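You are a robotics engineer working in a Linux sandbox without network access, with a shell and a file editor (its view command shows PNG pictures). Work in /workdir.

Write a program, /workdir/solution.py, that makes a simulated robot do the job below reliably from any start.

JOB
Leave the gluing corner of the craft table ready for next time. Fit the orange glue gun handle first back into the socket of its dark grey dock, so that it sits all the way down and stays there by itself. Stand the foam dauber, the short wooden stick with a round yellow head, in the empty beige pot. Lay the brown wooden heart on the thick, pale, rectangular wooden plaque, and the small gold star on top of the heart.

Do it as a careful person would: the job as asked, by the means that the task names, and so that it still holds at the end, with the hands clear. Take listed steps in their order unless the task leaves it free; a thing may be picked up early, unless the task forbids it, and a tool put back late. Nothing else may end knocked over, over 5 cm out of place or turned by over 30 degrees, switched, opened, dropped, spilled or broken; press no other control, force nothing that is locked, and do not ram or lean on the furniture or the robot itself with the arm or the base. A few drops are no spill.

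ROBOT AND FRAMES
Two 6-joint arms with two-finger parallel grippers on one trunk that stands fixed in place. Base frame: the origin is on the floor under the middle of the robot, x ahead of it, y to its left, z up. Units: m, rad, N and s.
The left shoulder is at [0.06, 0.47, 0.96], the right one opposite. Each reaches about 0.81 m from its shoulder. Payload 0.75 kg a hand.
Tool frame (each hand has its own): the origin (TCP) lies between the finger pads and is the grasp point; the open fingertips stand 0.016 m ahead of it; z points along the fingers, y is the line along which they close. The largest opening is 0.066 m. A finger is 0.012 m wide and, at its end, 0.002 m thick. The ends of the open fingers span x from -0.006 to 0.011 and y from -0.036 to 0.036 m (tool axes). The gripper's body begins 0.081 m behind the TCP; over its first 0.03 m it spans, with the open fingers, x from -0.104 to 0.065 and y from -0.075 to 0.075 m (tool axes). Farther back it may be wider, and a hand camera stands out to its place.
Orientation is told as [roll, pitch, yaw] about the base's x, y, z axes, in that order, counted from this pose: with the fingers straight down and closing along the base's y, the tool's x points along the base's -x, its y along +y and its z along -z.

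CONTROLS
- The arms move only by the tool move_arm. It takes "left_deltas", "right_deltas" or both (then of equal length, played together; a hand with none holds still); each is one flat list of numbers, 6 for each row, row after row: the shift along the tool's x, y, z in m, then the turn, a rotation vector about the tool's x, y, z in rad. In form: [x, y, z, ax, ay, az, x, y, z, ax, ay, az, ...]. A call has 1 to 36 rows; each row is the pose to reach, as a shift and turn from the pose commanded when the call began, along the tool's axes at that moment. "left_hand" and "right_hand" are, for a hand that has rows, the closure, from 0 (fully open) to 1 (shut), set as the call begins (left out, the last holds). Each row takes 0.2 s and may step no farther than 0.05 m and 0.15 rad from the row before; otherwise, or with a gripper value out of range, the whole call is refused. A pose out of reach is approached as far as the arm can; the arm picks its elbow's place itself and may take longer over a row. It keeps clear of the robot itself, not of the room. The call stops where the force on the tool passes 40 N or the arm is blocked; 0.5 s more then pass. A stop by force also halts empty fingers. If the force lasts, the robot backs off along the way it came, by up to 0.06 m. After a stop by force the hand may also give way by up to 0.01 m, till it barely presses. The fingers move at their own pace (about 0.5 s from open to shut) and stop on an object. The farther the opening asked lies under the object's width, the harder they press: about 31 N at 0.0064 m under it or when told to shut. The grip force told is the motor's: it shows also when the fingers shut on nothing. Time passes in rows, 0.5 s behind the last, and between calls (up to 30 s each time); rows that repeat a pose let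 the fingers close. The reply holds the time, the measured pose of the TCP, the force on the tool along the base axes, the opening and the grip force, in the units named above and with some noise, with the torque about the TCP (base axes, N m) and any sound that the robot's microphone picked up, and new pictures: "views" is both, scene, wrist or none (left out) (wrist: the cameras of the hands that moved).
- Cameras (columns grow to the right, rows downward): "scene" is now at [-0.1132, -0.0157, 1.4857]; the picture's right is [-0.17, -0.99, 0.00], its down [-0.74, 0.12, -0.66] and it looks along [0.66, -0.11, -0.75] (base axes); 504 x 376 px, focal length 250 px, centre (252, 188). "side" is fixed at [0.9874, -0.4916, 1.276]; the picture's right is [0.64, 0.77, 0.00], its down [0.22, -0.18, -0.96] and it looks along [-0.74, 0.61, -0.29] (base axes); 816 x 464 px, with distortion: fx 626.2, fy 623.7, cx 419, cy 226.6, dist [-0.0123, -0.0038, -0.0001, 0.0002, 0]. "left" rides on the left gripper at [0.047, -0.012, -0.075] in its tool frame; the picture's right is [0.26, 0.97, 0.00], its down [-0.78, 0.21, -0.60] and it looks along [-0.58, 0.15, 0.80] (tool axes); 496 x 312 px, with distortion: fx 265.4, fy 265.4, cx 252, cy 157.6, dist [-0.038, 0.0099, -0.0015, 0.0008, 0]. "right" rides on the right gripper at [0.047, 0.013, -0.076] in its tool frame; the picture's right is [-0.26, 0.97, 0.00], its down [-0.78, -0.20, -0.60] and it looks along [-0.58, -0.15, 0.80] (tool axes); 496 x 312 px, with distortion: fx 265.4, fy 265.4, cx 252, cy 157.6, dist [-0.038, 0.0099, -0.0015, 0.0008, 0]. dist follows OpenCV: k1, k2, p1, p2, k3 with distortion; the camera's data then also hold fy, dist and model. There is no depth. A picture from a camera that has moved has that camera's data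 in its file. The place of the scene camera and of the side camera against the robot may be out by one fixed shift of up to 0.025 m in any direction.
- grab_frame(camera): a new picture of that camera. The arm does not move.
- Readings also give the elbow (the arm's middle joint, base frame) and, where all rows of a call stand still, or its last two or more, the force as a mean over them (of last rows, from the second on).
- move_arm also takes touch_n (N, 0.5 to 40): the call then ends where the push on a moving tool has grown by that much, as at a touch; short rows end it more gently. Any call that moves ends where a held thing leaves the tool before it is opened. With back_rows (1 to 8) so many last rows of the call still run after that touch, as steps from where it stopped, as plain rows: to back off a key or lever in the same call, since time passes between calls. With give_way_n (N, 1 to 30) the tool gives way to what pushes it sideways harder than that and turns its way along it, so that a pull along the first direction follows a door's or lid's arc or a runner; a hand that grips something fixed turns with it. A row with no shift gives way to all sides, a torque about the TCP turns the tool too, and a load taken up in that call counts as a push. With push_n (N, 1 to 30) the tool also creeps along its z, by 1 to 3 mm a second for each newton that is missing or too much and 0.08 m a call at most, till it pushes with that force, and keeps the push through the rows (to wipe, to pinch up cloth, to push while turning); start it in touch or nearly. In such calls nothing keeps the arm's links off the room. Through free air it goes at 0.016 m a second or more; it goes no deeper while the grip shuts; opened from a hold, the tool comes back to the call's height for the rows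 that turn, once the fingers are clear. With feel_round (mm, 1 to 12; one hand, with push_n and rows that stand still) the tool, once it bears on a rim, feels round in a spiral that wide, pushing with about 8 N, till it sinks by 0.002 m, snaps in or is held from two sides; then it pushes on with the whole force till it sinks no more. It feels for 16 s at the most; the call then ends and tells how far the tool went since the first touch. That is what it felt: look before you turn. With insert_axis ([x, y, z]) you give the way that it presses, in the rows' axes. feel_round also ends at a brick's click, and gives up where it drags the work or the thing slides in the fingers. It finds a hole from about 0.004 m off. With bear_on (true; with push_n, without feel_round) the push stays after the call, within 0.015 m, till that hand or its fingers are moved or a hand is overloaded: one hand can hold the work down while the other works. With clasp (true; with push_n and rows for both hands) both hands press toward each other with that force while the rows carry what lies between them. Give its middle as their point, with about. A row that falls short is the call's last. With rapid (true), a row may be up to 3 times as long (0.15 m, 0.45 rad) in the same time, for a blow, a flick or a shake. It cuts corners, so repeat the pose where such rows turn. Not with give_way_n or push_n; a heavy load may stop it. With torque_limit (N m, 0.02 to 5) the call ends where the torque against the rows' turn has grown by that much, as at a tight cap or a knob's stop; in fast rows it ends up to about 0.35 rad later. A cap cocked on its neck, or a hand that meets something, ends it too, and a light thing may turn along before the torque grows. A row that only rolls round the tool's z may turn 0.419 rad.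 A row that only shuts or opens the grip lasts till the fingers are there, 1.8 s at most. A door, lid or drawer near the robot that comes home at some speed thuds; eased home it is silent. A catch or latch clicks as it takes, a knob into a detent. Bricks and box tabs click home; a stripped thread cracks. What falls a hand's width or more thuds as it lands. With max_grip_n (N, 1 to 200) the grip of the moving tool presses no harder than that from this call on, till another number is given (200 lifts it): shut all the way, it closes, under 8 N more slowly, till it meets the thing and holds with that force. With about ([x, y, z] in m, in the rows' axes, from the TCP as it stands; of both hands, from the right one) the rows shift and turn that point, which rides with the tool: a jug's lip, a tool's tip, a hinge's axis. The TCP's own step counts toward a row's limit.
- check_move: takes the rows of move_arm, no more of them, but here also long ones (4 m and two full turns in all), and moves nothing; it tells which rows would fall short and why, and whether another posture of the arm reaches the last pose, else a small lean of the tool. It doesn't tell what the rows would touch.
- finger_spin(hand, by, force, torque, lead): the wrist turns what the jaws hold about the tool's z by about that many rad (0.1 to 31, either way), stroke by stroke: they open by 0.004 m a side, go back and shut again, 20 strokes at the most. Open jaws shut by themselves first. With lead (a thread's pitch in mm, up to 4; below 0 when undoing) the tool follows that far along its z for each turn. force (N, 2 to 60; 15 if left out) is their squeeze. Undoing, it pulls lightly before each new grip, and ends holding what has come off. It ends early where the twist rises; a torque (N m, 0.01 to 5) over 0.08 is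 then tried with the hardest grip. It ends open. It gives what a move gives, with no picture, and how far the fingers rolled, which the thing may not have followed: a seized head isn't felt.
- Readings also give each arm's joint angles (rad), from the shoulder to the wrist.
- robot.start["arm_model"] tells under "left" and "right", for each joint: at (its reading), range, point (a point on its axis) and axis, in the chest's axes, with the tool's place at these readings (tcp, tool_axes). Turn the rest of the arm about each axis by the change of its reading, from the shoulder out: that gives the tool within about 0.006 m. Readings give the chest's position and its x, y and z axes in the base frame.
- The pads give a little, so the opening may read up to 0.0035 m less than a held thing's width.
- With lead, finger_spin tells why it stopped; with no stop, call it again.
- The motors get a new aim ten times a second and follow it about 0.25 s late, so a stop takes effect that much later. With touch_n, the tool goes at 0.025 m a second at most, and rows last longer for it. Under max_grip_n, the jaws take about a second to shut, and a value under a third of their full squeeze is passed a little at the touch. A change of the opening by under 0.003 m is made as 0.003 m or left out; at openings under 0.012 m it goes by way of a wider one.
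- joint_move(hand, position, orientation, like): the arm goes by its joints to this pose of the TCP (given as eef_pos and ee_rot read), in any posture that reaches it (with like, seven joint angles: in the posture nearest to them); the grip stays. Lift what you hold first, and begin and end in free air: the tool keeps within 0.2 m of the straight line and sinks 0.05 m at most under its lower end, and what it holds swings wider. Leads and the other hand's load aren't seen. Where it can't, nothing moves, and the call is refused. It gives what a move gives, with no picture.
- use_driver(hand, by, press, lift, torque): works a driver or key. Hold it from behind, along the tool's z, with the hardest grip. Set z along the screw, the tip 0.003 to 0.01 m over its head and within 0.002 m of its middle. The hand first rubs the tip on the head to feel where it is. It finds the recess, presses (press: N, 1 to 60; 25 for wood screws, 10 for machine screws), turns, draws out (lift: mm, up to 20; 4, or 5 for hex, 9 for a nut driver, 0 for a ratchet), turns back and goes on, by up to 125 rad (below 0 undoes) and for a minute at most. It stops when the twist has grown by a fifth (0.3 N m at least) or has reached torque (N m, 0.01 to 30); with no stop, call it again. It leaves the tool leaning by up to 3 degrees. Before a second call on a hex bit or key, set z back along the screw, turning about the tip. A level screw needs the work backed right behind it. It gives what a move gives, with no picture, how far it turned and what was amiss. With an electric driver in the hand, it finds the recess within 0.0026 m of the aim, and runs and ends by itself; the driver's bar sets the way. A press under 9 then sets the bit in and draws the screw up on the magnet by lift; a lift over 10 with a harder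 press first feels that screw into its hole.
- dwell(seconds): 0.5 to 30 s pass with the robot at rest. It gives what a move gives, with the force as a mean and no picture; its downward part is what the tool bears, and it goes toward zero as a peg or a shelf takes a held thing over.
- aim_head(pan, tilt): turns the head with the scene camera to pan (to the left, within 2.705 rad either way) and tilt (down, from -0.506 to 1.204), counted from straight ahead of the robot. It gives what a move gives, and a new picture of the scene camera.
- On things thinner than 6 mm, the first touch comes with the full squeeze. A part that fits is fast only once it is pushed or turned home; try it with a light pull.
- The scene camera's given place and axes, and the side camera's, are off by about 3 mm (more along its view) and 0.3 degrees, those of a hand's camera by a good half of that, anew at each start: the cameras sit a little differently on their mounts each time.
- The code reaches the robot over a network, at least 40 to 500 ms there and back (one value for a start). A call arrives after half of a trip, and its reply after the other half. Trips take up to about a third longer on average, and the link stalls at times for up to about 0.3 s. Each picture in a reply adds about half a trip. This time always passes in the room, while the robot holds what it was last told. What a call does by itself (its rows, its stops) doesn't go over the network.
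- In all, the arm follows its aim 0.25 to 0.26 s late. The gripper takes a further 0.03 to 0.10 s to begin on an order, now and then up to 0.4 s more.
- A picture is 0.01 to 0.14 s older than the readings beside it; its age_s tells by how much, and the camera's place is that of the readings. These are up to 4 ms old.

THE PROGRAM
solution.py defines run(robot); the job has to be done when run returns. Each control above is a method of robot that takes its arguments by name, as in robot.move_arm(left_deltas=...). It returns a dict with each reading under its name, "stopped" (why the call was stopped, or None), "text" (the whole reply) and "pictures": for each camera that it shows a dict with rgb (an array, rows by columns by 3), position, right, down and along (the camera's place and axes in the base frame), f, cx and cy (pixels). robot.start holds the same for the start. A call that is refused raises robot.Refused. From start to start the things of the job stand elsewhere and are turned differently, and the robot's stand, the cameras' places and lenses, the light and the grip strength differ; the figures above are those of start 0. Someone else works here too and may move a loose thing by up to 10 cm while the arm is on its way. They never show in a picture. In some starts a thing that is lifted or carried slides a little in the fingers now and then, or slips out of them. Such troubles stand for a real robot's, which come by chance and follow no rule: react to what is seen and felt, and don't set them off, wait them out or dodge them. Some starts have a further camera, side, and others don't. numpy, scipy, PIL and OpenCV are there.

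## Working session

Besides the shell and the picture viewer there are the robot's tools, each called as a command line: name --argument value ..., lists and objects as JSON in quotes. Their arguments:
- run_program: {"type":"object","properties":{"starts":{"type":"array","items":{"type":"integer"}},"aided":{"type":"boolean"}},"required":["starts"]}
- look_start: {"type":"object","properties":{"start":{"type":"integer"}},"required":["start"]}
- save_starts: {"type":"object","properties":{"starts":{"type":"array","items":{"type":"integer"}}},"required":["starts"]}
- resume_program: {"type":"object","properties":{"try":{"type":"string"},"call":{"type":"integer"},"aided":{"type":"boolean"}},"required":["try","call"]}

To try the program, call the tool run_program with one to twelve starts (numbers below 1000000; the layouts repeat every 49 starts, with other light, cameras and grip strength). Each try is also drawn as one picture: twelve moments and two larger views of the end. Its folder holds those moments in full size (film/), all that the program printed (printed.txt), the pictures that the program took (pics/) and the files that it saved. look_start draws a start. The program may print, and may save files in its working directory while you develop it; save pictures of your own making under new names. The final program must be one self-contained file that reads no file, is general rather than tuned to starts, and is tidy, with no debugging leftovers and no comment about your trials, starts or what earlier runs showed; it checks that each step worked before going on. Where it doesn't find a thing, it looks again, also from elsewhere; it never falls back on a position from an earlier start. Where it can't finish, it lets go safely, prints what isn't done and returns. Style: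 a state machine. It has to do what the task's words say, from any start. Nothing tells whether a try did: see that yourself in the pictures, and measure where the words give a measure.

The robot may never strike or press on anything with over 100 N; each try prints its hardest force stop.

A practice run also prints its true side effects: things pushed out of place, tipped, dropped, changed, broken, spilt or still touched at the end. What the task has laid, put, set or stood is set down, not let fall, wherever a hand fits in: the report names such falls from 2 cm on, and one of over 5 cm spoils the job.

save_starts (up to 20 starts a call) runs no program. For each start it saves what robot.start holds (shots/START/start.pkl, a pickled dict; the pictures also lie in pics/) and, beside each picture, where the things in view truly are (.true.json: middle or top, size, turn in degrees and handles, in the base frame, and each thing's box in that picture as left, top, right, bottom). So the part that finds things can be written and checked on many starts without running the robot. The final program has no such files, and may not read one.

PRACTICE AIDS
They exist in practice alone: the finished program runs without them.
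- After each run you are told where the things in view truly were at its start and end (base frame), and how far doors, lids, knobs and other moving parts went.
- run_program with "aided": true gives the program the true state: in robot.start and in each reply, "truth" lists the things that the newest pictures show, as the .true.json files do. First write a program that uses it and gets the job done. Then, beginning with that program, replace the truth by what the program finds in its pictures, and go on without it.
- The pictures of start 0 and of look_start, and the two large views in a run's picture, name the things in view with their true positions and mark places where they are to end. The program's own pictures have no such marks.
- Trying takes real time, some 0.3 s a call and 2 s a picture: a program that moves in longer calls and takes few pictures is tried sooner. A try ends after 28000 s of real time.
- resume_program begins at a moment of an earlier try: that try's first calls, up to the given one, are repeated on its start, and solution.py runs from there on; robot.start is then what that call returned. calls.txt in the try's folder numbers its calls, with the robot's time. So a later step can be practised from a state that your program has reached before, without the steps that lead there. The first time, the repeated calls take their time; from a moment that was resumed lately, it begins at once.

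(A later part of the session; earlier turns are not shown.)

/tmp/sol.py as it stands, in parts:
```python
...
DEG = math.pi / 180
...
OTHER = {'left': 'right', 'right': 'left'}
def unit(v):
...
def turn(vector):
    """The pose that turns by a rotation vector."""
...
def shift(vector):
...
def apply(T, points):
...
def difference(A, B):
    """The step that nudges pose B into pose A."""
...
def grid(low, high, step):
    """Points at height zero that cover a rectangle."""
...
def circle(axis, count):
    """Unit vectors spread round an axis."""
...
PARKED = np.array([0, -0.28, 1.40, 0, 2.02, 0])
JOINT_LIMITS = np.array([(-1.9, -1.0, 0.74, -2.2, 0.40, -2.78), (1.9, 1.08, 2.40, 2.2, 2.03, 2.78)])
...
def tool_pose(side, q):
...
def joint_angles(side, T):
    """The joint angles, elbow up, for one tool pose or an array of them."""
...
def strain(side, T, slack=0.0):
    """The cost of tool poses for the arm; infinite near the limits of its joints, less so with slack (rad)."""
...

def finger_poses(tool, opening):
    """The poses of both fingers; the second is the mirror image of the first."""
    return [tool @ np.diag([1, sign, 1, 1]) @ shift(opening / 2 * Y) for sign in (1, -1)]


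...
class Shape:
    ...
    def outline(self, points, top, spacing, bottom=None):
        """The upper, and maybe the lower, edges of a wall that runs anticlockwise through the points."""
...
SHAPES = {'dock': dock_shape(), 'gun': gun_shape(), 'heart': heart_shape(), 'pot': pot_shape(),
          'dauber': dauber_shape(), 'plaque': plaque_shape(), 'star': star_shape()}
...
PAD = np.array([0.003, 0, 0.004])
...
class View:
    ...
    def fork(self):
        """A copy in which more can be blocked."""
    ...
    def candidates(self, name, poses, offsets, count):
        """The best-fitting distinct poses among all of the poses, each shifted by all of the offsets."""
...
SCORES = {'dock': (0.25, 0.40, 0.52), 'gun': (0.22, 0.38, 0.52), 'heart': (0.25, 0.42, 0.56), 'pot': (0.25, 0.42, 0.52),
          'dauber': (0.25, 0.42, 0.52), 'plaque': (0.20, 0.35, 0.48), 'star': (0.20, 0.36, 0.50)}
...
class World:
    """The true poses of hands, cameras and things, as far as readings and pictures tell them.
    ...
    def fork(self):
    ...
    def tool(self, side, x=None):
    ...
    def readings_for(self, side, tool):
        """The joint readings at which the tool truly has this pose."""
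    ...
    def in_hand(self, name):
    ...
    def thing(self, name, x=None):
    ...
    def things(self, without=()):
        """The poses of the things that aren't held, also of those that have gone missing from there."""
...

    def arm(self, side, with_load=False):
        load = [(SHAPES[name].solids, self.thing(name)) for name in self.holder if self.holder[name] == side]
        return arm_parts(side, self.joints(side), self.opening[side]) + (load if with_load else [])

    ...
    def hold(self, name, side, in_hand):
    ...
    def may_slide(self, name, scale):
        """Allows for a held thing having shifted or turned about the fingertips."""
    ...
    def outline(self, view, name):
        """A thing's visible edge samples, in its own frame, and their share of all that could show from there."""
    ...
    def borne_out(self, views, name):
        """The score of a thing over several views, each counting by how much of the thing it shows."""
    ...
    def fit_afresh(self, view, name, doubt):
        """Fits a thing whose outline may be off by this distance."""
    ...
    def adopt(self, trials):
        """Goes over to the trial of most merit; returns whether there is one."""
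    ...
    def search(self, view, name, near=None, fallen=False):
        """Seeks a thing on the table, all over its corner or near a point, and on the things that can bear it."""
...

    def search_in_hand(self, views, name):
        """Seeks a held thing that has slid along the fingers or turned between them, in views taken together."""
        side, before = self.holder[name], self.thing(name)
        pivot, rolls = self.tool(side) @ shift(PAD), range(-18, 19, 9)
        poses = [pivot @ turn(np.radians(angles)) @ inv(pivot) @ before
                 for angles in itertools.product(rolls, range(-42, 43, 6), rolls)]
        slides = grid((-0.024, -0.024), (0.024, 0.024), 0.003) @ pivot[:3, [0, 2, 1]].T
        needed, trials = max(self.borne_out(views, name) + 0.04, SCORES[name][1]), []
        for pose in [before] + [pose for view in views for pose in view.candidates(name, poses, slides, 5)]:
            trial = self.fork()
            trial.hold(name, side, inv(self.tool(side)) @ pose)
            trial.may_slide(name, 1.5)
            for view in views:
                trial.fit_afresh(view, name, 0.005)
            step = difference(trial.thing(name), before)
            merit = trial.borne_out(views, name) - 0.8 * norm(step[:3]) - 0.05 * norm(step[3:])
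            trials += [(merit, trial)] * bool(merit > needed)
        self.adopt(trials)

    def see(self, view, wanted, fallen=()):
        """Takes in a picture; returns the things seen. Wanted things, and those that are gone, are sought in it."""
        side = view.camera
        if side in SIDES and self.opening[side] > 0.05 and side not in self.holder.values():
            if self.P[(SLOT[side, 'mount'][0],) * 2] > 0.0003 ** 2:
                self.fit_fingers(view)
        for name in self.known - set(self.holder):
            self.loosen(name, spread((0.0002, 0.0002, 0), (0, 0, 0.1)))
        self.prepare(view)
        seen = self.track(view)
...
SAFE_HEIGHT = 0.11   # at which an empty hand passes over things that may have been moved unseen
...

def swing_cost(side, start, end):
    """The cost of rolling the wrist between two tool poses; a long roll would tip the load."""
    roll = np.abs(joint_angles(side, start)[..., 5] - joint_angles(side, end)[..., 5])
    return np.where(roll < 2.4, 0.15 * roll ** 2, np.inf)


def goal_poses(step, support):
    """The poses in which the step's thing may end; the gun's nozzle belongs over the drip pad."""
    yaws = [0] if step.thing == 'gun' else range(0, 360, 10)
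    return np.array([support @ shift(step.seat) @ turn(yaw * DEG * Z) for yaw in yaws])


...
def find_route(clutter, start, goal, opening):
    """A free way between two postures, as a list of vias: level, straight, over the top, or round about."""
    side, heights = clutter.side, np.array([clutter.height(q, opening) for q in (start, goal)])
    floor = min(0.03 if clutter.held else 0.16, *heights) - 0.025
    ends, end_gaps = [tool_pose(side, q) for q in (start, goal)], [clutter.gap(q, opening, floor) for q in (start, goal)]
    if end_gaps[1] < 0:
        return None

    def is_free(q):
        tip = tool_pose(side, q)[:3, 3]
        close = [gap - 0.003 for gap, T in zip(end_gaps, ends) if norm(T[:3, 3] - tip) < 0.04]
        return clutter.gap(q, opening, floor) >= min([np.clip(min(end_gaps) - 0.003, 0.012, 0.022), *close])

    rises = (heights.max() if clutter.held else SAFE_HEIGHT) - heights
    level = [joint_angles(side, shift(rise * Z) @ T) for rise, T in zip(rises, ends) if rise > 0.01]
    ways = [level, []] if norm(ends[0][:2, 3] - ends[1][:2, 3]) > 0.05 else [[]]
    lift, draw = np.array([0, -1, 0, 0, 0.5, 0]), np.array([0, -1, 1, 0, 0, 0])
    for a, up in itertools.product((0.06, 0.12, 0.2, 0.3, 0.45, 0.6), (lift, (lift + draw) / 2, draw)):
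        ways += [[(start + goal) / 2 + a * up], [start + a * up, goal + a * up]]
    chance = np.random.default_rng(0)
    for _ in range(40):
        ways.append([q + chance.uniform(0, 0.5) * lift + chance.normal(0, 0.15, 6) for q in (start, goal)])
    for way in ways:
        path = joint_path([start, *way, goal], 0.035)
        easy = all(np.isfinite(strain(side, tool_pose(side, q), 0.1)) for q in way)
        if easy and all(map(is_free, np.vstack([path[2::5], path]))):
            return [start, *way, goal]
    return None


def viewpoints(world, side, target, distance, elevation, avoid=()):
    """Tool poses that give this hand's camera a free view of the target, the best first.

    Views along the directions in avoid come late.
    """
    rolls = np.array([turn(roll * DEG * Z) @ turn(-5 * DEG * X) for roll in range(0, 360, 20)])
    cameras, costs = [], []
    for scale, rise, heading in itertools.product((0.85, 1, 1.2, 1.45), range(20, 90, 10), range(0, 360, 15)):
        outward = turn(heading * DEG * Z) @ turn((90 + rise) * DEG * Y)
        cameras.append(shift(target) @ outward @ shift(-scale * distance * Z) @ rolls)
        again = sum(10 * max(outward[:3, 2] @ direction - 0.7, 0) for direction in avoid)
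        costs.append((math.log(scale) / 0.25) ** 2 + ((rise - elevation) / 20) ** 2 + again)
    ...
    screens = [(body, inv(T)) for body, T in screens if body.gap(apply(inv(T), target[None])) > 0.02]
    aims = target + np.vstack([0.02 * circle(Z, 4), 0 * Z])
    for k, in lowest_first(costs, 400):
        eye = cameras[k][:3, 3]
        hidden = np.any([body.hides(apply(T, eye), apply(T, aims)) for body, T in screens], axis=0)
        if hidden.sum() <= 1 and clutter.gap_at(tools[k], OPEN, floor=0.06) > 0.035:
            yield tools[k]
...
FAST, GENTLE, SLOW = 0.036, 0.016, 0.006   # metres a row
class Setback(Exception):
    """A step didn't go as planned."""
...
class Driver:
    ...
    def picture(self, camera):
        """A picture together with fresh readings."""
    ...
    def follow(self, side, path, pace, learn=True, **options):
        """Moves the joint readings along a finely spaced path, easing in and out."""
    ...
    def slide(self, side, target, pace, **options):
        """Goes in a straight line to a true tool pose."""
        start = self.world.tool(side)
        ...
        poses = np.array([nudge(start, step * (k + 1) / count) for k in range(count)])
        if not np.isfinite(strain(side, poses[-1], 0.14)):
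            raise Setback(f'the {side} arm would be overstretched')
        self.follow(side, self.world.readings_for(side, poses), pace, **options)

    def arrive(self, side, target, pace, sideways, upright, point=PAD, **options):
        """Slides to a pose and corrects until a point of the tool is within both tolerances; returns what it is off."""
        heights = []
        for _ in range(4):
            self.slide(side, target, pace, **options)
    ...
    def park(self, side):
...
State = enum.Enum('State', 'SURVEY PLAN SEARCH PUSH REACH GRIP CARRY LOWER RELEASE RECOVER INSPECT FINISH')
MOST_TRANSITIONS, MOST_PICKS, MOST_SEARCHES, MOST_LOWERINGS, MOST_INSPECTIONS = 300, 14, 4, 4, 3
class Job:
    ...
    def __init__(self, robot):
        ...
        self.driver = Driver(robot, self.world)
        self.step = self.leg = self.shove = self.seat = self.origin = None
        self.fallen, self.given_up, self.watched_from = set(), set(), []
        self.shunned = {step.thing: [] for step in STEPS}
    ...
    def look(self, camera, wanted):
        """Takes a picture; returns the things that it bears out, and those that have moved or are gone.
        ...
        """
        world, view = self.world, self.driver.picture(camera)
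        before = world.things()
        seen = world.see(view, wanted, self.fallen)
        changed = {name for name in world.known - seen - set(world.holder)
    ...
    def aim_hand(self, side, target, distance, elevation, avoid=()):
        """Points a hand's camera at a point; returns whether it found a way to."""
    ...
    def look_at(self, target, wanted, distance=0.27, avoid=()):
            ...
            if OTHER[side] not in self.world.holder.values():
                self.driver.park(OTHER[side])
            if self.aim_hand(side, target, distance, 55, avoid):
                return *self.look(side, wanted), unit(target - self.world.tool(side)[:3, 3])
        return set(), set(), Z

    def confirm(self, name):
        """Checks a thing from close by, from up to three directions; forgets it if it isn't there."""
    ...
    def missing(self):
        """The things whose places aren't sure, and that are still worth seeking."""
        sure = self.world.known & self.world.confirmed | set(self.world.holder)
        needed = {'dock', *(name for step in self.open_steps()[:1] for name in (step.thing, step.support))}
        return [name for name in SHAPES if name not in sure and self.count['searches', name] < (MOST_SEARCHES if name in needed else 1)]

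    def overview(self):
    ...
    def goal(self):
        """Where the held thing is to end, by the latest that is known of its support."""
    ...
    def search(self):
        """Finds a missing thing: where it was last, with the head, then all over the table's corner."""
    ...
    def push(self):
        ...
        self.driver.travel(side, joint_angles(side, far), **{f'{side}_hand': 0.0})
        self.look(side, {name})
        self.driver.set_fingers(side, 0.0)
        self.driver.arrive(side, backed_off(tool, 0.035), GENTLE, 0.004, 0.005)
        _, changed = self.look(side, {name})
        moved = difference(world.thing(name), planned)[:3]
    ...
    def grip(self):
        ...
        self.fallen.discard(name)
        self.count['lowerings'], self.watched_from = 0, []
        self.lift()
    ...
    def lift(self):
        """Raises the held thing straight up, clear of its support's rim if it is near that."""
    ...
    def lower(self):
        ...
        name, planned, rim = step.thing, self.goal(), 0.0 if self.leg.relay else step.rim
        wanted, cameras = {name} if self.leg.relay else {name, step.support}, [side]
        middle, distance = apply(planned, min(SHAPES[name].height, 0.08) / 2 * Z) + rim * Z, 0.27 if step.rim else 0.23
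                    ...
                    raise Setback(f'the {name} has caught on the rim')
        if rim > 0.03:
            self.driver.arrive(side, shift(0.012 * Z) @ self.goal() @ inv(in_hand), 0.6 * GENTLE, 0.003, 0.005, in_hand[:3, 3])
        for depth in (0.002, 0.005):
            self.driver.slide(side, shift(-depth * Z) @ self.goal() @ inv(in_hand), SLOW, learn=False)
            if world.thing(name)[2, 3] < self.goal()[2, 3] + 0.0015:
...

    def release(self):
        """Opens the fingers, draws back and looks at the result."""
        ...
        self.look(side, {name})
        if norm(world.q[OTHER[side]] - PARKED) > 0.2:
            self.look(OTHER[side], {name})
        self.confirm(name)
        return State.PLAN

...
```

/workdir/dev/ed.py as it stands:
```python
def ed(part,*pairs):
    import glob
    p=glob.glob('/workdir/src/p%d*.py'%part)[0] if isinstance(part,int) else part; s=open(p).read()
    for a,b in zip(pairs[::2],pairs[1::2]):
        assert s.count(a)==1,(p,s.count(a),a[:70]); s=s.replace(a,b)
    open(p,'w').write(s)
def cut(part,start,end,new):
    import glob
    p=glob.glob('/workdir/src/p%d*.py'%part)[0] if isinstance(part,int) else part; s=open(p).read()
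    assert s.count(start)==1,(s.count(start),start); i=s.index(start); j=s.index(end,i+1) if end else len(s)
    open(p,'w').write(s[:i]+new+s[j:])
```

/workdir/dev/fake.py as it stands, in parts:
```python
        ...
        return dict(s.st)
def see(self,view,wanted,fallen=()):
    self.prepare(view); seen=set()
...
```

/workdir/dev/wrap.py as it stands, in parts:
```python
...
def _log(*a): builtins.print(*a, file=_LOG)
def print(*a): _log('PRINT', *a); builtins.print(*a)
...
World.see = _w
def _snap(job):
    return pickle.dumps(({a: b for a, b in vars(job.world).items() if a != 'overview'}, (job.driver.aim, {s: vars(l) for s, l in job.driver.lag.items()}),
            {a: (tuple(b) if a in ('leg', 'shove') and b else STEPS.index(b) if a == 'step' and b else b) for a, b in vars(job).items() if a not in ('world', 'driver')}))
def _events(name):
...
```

```bash
cd /workdir/dev; cat > /tmp/e.py <<'EOF'
from ed import *
cut(4,"    def search_in_hand(self","    def see(self","""    def search_in_hand(self, views, name):
        \"\"\"Seeks a held thing that has slid along the fingers or turned between them, in views taken together.\"\"\"
        side, before = self.holder[name], self.thing(name)
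        pivot, own_axis = self.tool(side) @ shift(PAD), self.in_hand(name)[:3, 2 if SHAPES[name].is_flat else 0]
        poses = [pivot @ turn(pitch * DEG * Y) @ turn(roll * DEG * own_axis) @ inv(pivot) @ before
                 for pitch in range(-42, 43, 3) for roll in range(-21, 22, 3)]
        slides = grid((-0.021, -0.021), (0.021, 0.021), 0.003) @ pivot[:3, [0, 2, 1]].T
        needed, trials = max(self.borne_out(views, name) + 0.04, SCORES[name][1]), []
        best_view = views[0] if self.outline(views[0], name)[2] > 0.3 and not SHAPES[name].is_flat else views[-1]
        for pose in [before, *best_view.candidates(name, poses, slides, 10)]:
            trial = self.fork()
            trial.hold(name, side, inv(self.tool(side)) @ pose)
            trial.may_slide(name, 1.5)
            for view in views:
                trial.fit_afresh(view, name, 0.007)
            step = difference(trial.thing(name), before)
            merit = trial.borne_out(views, name) - 0.8 * norm(step[:3]) - 0.05 * norm(step[3:])
            trials += [(merit, trial)] * bool(merit > needed)
        return self.adopt(trials)

    def check_hold(self, views, name):
        \"\"\"Whether the views, the hand's own last, bear out how a thing is held, if need be after a search.\"\"\"
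        for _ in range(2):
            if self.borne_out(views, name) > 0.72 or not self.search_in_hand(views, name):
                break
        return self.borne_out(views, name) > SCORES[name][2]

""")
ed(1,'''def finger_poses(''','''def upward(q):
    """The direction of up in the tool's axes, for an array of joint angles."""
    pitch = q[..., 1] + q[..., 2]
    xy = -np.sin(pitch) * np.exp(-1j * q[..., 3])
    zx = (np.cos(pitch) + 1j * xy.real) * np.exp(-1j * q[..., 4])
    xy = (zx.imag + 1j * xy.imag) * np.exp(-1j * q[..., 5])
    return np.stack([xy.real, xy.imag, zx.real], -1)


def finger_poses(''')
cut(5,"def swing_cost(","def goal_poses(",'''def swing_cost(side, start, end):
    """The cost of how far the wrist rolls, and the load tips, on the way between two tool poses."""
    a, b = joint_angles(side, start), joint_angles(side, end)
    tip = norm(upward((a + b) / 2) - unit(upward(a) + upward(b)), axis=-1)
    return np.where(tip < 0.8, (tip / 0.35) ** 2 + 0.1 * (a - b)[..., 5] ** 2, np.inf)


''')
ed(5,"""    aims = target + np.vstack([0.02 * circle(Z, 4), 0 * Z])
""","""    aims = target + np.vstack([0.02 * circle(Z, 4), 0 * Z])
    floor = 0.06 if world.is_mapped() else 0.14
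""","OPEN, floor=0.06) > 0.035","OPEN, floor) > 0.035",
"    rises = (heights.max() if clutter.held else SAFE_HEIGHT) - heights","    rises = max(heights.max() if clutter.held else SAFE_HEIGHT, 0) - heights")
ed(5,"    rises = max(heights.max() if clutter.held else SAFE_HEIGHT, 0) - heights","    rises = (heights.max() if clutter.held else SAFE_HEIGHT) - heights")
ed(4,"    def arm(self, side, with_load","""    def is_mapped(self):
        \"\"\"Whether the places of all the tall things are sure.\"\"\"
        return all(self.is_sure(name) for name, shape in SHAPES.items() if shape.height > 0.05)

    def is_sure(self, name):
        return name in self.holder or name in self.known & self.confirmed

    def arm(self, side, with_load""")
ed(6,"""        if not np.isfinite(strain(side, poses[-1], 0.14)):
            raise Setback(f'the {side} arm would be overstretched')
        self.follow(side, self.world.readings_for(side, poses), pace, **options)
""","""        limits = JOINT_LIMITS + [[-0.14], [0.14]]
        self.follow(side, np.clip(self.world.readings_for(side, poses), *limits), pace, **options)
""",'''"""Goes in a straight line to a true tool pose."""''','''"""Goes in a straight line to a true tool pose, as far as the joints allow."""''',
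"""        heights = []
""","""        if not np.isfinite(strain(side, target, 0.11)):
            raise Setback(f'the {side} arm would be overstretched')
        heights = []
""")
ed(7,"""        world, view = self.world, self.driver.picture(camera)
        before = world.things()
""","""        world, before = self.world, self.world.things()
        view = self.views[camera] = self.driver.picture(camera)
""",
"self.step = self.leg = self.shove = self.seat = self.origin = None","self.step = self.leg = self.shove = self.seat = self.origin = self.width = None",
"self.watched_from = set(), set(), []","self.views, self.watched_from = set(), set(), {}, []",
"""    def confirm(self, name):""",'''    def watchers(self, target):
        """The cameras that watch a held thing: the other hand's, aimed from a new side, or the head's; and its own."""
        side = self.leg.side
        if not self.aim_hand(OTHER[side], target, 0.27 if self.step.rim else 0.23, 35, self.watched_from):
            return ['scene', side]
        self.watched_from.append(unit(target - self.world.tool(OTHER[side])[:3, 3]))
        return [OTHER[side], side]

    def has_slid(self):
        """Whether the fingers tell that their hold has changed since it was last seen."""
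        return abs(self.world.opening[self.leg.side] - self.width) > 0.001

    def watch(self, cameras, wanted):
        """Looks at the held thing with these cameras; returns whether they bear out how it is held."""
        world, name = self.world, self.step.thing
        world.may_slide(name, 2.0 if self.has_slid() else 0.6)
        self.width = world.opening[self.leg.side]
        for camera in cameras:
            self.look(camera, wanted)
        return world.check_hold([self.views[camera] for camera in cameras], name)

    def confirm(self, name):''',
"""        sure = self.world.known & self.world.confirmed | set(self.world.holder)
""","",
"""        return [name for name in SHAPES if name not in sure and self.count['searches', name] < (MOST_SEARCHES if name in needed else 1)]
""","""        return [name for name in SHAPES if not self.world.is_sure(name)
                and self.count['searches', name] < (MOST_SEARCHES if name in needed else 1)]
""",
"self.count['lowerings'], self.watched_from = 0, []","self.count['lowerings'], self.watched_from, self.width = 0, [], world.opening[side]",
"""        self.driver.park(OTHER[side])
        world.may_slide(step.thing, 0.6)
        self.look(side, {step.thing})
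        planner""","""        if SHAPES[step.thing].is_flat:
            self.watch([side], {step.thing})
        elif self.has_slid():
            self.watch(self.watchers(apply(world.thing(step.thing), SHAPES[step.thing].middle)), {step.thing})
            self.lift()
        self.driver.park(OTHER[side])
        planner""")
cut(7,"        wanted, cameras = {name} if self.leg.relay","        if rim > 0.03:","""        wanted = {name} if self.leg.relay else {name, step.support}
        cameras = self.watchers(apply(planned, min(SHAPES[name].height, 0.08) / 2 * Z) + rim * Z)
        tolerance = 0.006 if self.leg.relay else 0.002 if name == 'gun' else 0.003
        for height, leeway in ((0.016, 2), (0.008, 1), (0.003, 1 if rim else 1.5)):
            if not self.watch(cameras, wanted) and self.count['lowerings'] < 3:
                raise Setback(f'the pictures do not show how the {name} is held')
            if wanted.intersection(self.missing()) or norm(self.goal()[:3, 3] - planned[:3, 3]) > 0.015:
                self.lift()
                return State.CARRY
            self.hold_over(rim + height, leeway * tolerance)
        if rim:
            self.driver.slide(side, self.tool_over(rim - 0.012), SLOW, learn=False)
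            if world.thing(name)[2, 3] > self.goal()[2, 3] + rim - 0.005:
                raise Setback(f'the {name} has caught on the rim')
""")
ed(7,"""        if rim > 0.03:
            self.driver.arrive(side, shift(0.012 * Z) @ self.goal() @ inv(in_hand), 0.6 * GENTLE, 0.003, 0.005, in_hand[:3, 3])
""","""        if rim > 0.03:
            self.hold_over(0.012, 0.003, 0.6 * GENTLE)
""","shift(-depth * Z) @ self.goal() @ inv(in_hand), SLOW","self.tool_over(-depth), SLOW",
"    def release(self):",'''    def tool_over(self, height):
        """The tool's pose that has the held thing at this height over its goal."""
        return shift(height * Z) @ self.goal() @ inv(self.world.in_hand(self.step.thing))

    def hold_over(self, height, tolerance, pace=SLOW):
        origin = self.world.in_hand(self.step.thing)[:3, 3]
        self.driver.arrive(self.leg.side, self.tool_over(height), pace, tolerance, 0.004, origin)

    def release(self):''',
"""        self.look(side, {name})
        if norm(world.q[OTHER[side]] - PARKED) > 0.2:
            self.look(OTHER[side], {name})
""","""        if norm(world.q[OTHER[side]] - PARKED) > 0.2:
            self.look(OTHER[side], {name})
        self.look(side, {name})
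""")
ed('wrap.py',"if a not in ('world', 'driver')","if a not in ('world', 'driver', 'views')",
"def _snap(job):","""_ch = World.check_hold
def _h(self, views, name):
    t = time.time(); a, T = self.borne_out(views, name), self.thing(name); r = _ch(self, views, name); d = difference(self.thing(name), T)
    _log('  %3d HOLD %.2f -> %.2f d%.1f,%.1f %.1fs' % (_N[0], a, self.borne_out(views, name), norm(d[:3]) * 1000, norm(d[3:]) / DEG, time.time() - t))
    _EV.append(('hold', _N[0], {a: copy.deepcopy(b) for a, b in vars(self).items() if a != 'overview'})); return r
World.check_hold = _h
def _snap(job):""")
EOF
export PYTHONPATH=.:$PYTHONPATH; python /tmp/e.py; python - <<'EOF'
from lib import *
q=np.random.default_rng(0).normal(0,1,(3,6)); print(upward(q)-[tool_pose('left',x)[2,:3] for x in q])
EOF
cat fake.py | sed -n 25,60p
```

```text
[[ 0.  0.  0.]
 [ 0.  0.  0.]
 [-0.  0. -0.]]
            if h in s.held: s.W[s.held[h][0]]=T@s.held[h][1]
            if h+'_hand' in k:
                w=OPEN*(1-k[h+'_hand']); s.held.pop(h,None)
                if w==0: n=J.step.thing; w=np.mean(GRASPS[n].widths); s.held[h]=(n,inv(T)@s.W[n])
                s.st[h+'_grip_width']=w
            if 'views' in k: return s.grab_frame('scene' if k['views']=='scene' else h)
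        return dict(s.st)
def see(self,view,wanted,fallen=()):
    self.prepare(view); seen=set()
    for n in SHAPES:
        if n not in self.known and view.camera=='scene': self.put(n,R.W[n],NEWLY_FOUND)
    for n in self.known:
        if self.outline(view,n)[2]>.15: seen.add(n)
    if view.camera=='scene': self.overview=view
    return seen
S._see=see; S.Lag.at=lambda s,h:0*h
def bare(s,name):
    G=grid(*WORK_AREA,.025)+TABLE*Z; L=apply(inv(s.thing('dock')),G)
    return list(G[(L[:,1]<.25)&(L[:,1]>-.1)&(L[:,0]<.29)&(L[:,0]>-.03)])
World.bare_spots=bare
World.evidence=lambda s,v,n: Evidence(s.outline(v,n)[2],.9,.9)
for n in map(int,sys.argv[1:]):
    R=Robot(n); J=Job(R); S._JOB[:]=[J]; S._N[0]=0; t=time.time(); S._log('=====',n); J.run(); print(n,'calls',S._N[0],'pics',sum(e[0]=='pic' for e in S._EV),'robot %.0fs cpu %.0fs'%(R.st['time'],time.time()-t)); S._EV.clear()
```

```bash
cd /workdir; ls; ls src dev; wc -l src/*; cat dev/build.sh
```

```text
dev
pics
runs
shots
solution.py
src
start0
dev:
base_exp.py
build.sh
col.py
col2.py
crop.py
draw.py
dry.py
e30.py
e31.py
e32.py
ed.py
err0.py
err1.py
exp1.py
exp2.py
fake.py
fing.py
fing2.py
fit0.py
fm.pkl
fr.py
fr0.py
fr1.py
fr2.py
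fr3.py
fr4.py
g.pkl
gt.py
hand0.py
hold.py
hr.py
hr2.py
ih.py
kin.py
lag5.py
lag6.py
lag7.py
lg.sh
lib.py
mont.py
mv.py
plan0.py
plan1.py
plan2.py
plan3.py
plan4.py
plan5.py
rel.py
rep.py
rt.py
sceneT.pkl
st1.py
st2.py
summ.py
t1.py
tr.py
up1.py
up2.py
vis0.py
vis1.py
watchdog.py
why.py
wrap.py
x_drop.py
x_flat.py
x_heart.py
x_res.py

src:
p1_geometry.py
p2_shapes.py
p3_pictures.py
p4_world.py
p5_planning.py
p6_motion.py
p7_job.py
   215 src/p1_geometry.py
   324 src/p2_shapes.py
   205 src/p3_pictures.py
   503 src/p4_world.py
   365 src/p5_planning.py
   147 src/p6_motion.py
   423 src/p7_job.py
  2182 total
#!/bin/bash
cd /workdir; cat src/p[1-9]*.py > solution.py
if [ "$1" != final ]; then cat dev/wrap.py >> solution.py; [ -n "$1" ] && cat "$1" >> solution.py; fi
python -c "import ast;ast.parse(open('solution.py').read())" && wc -l solution.py
```

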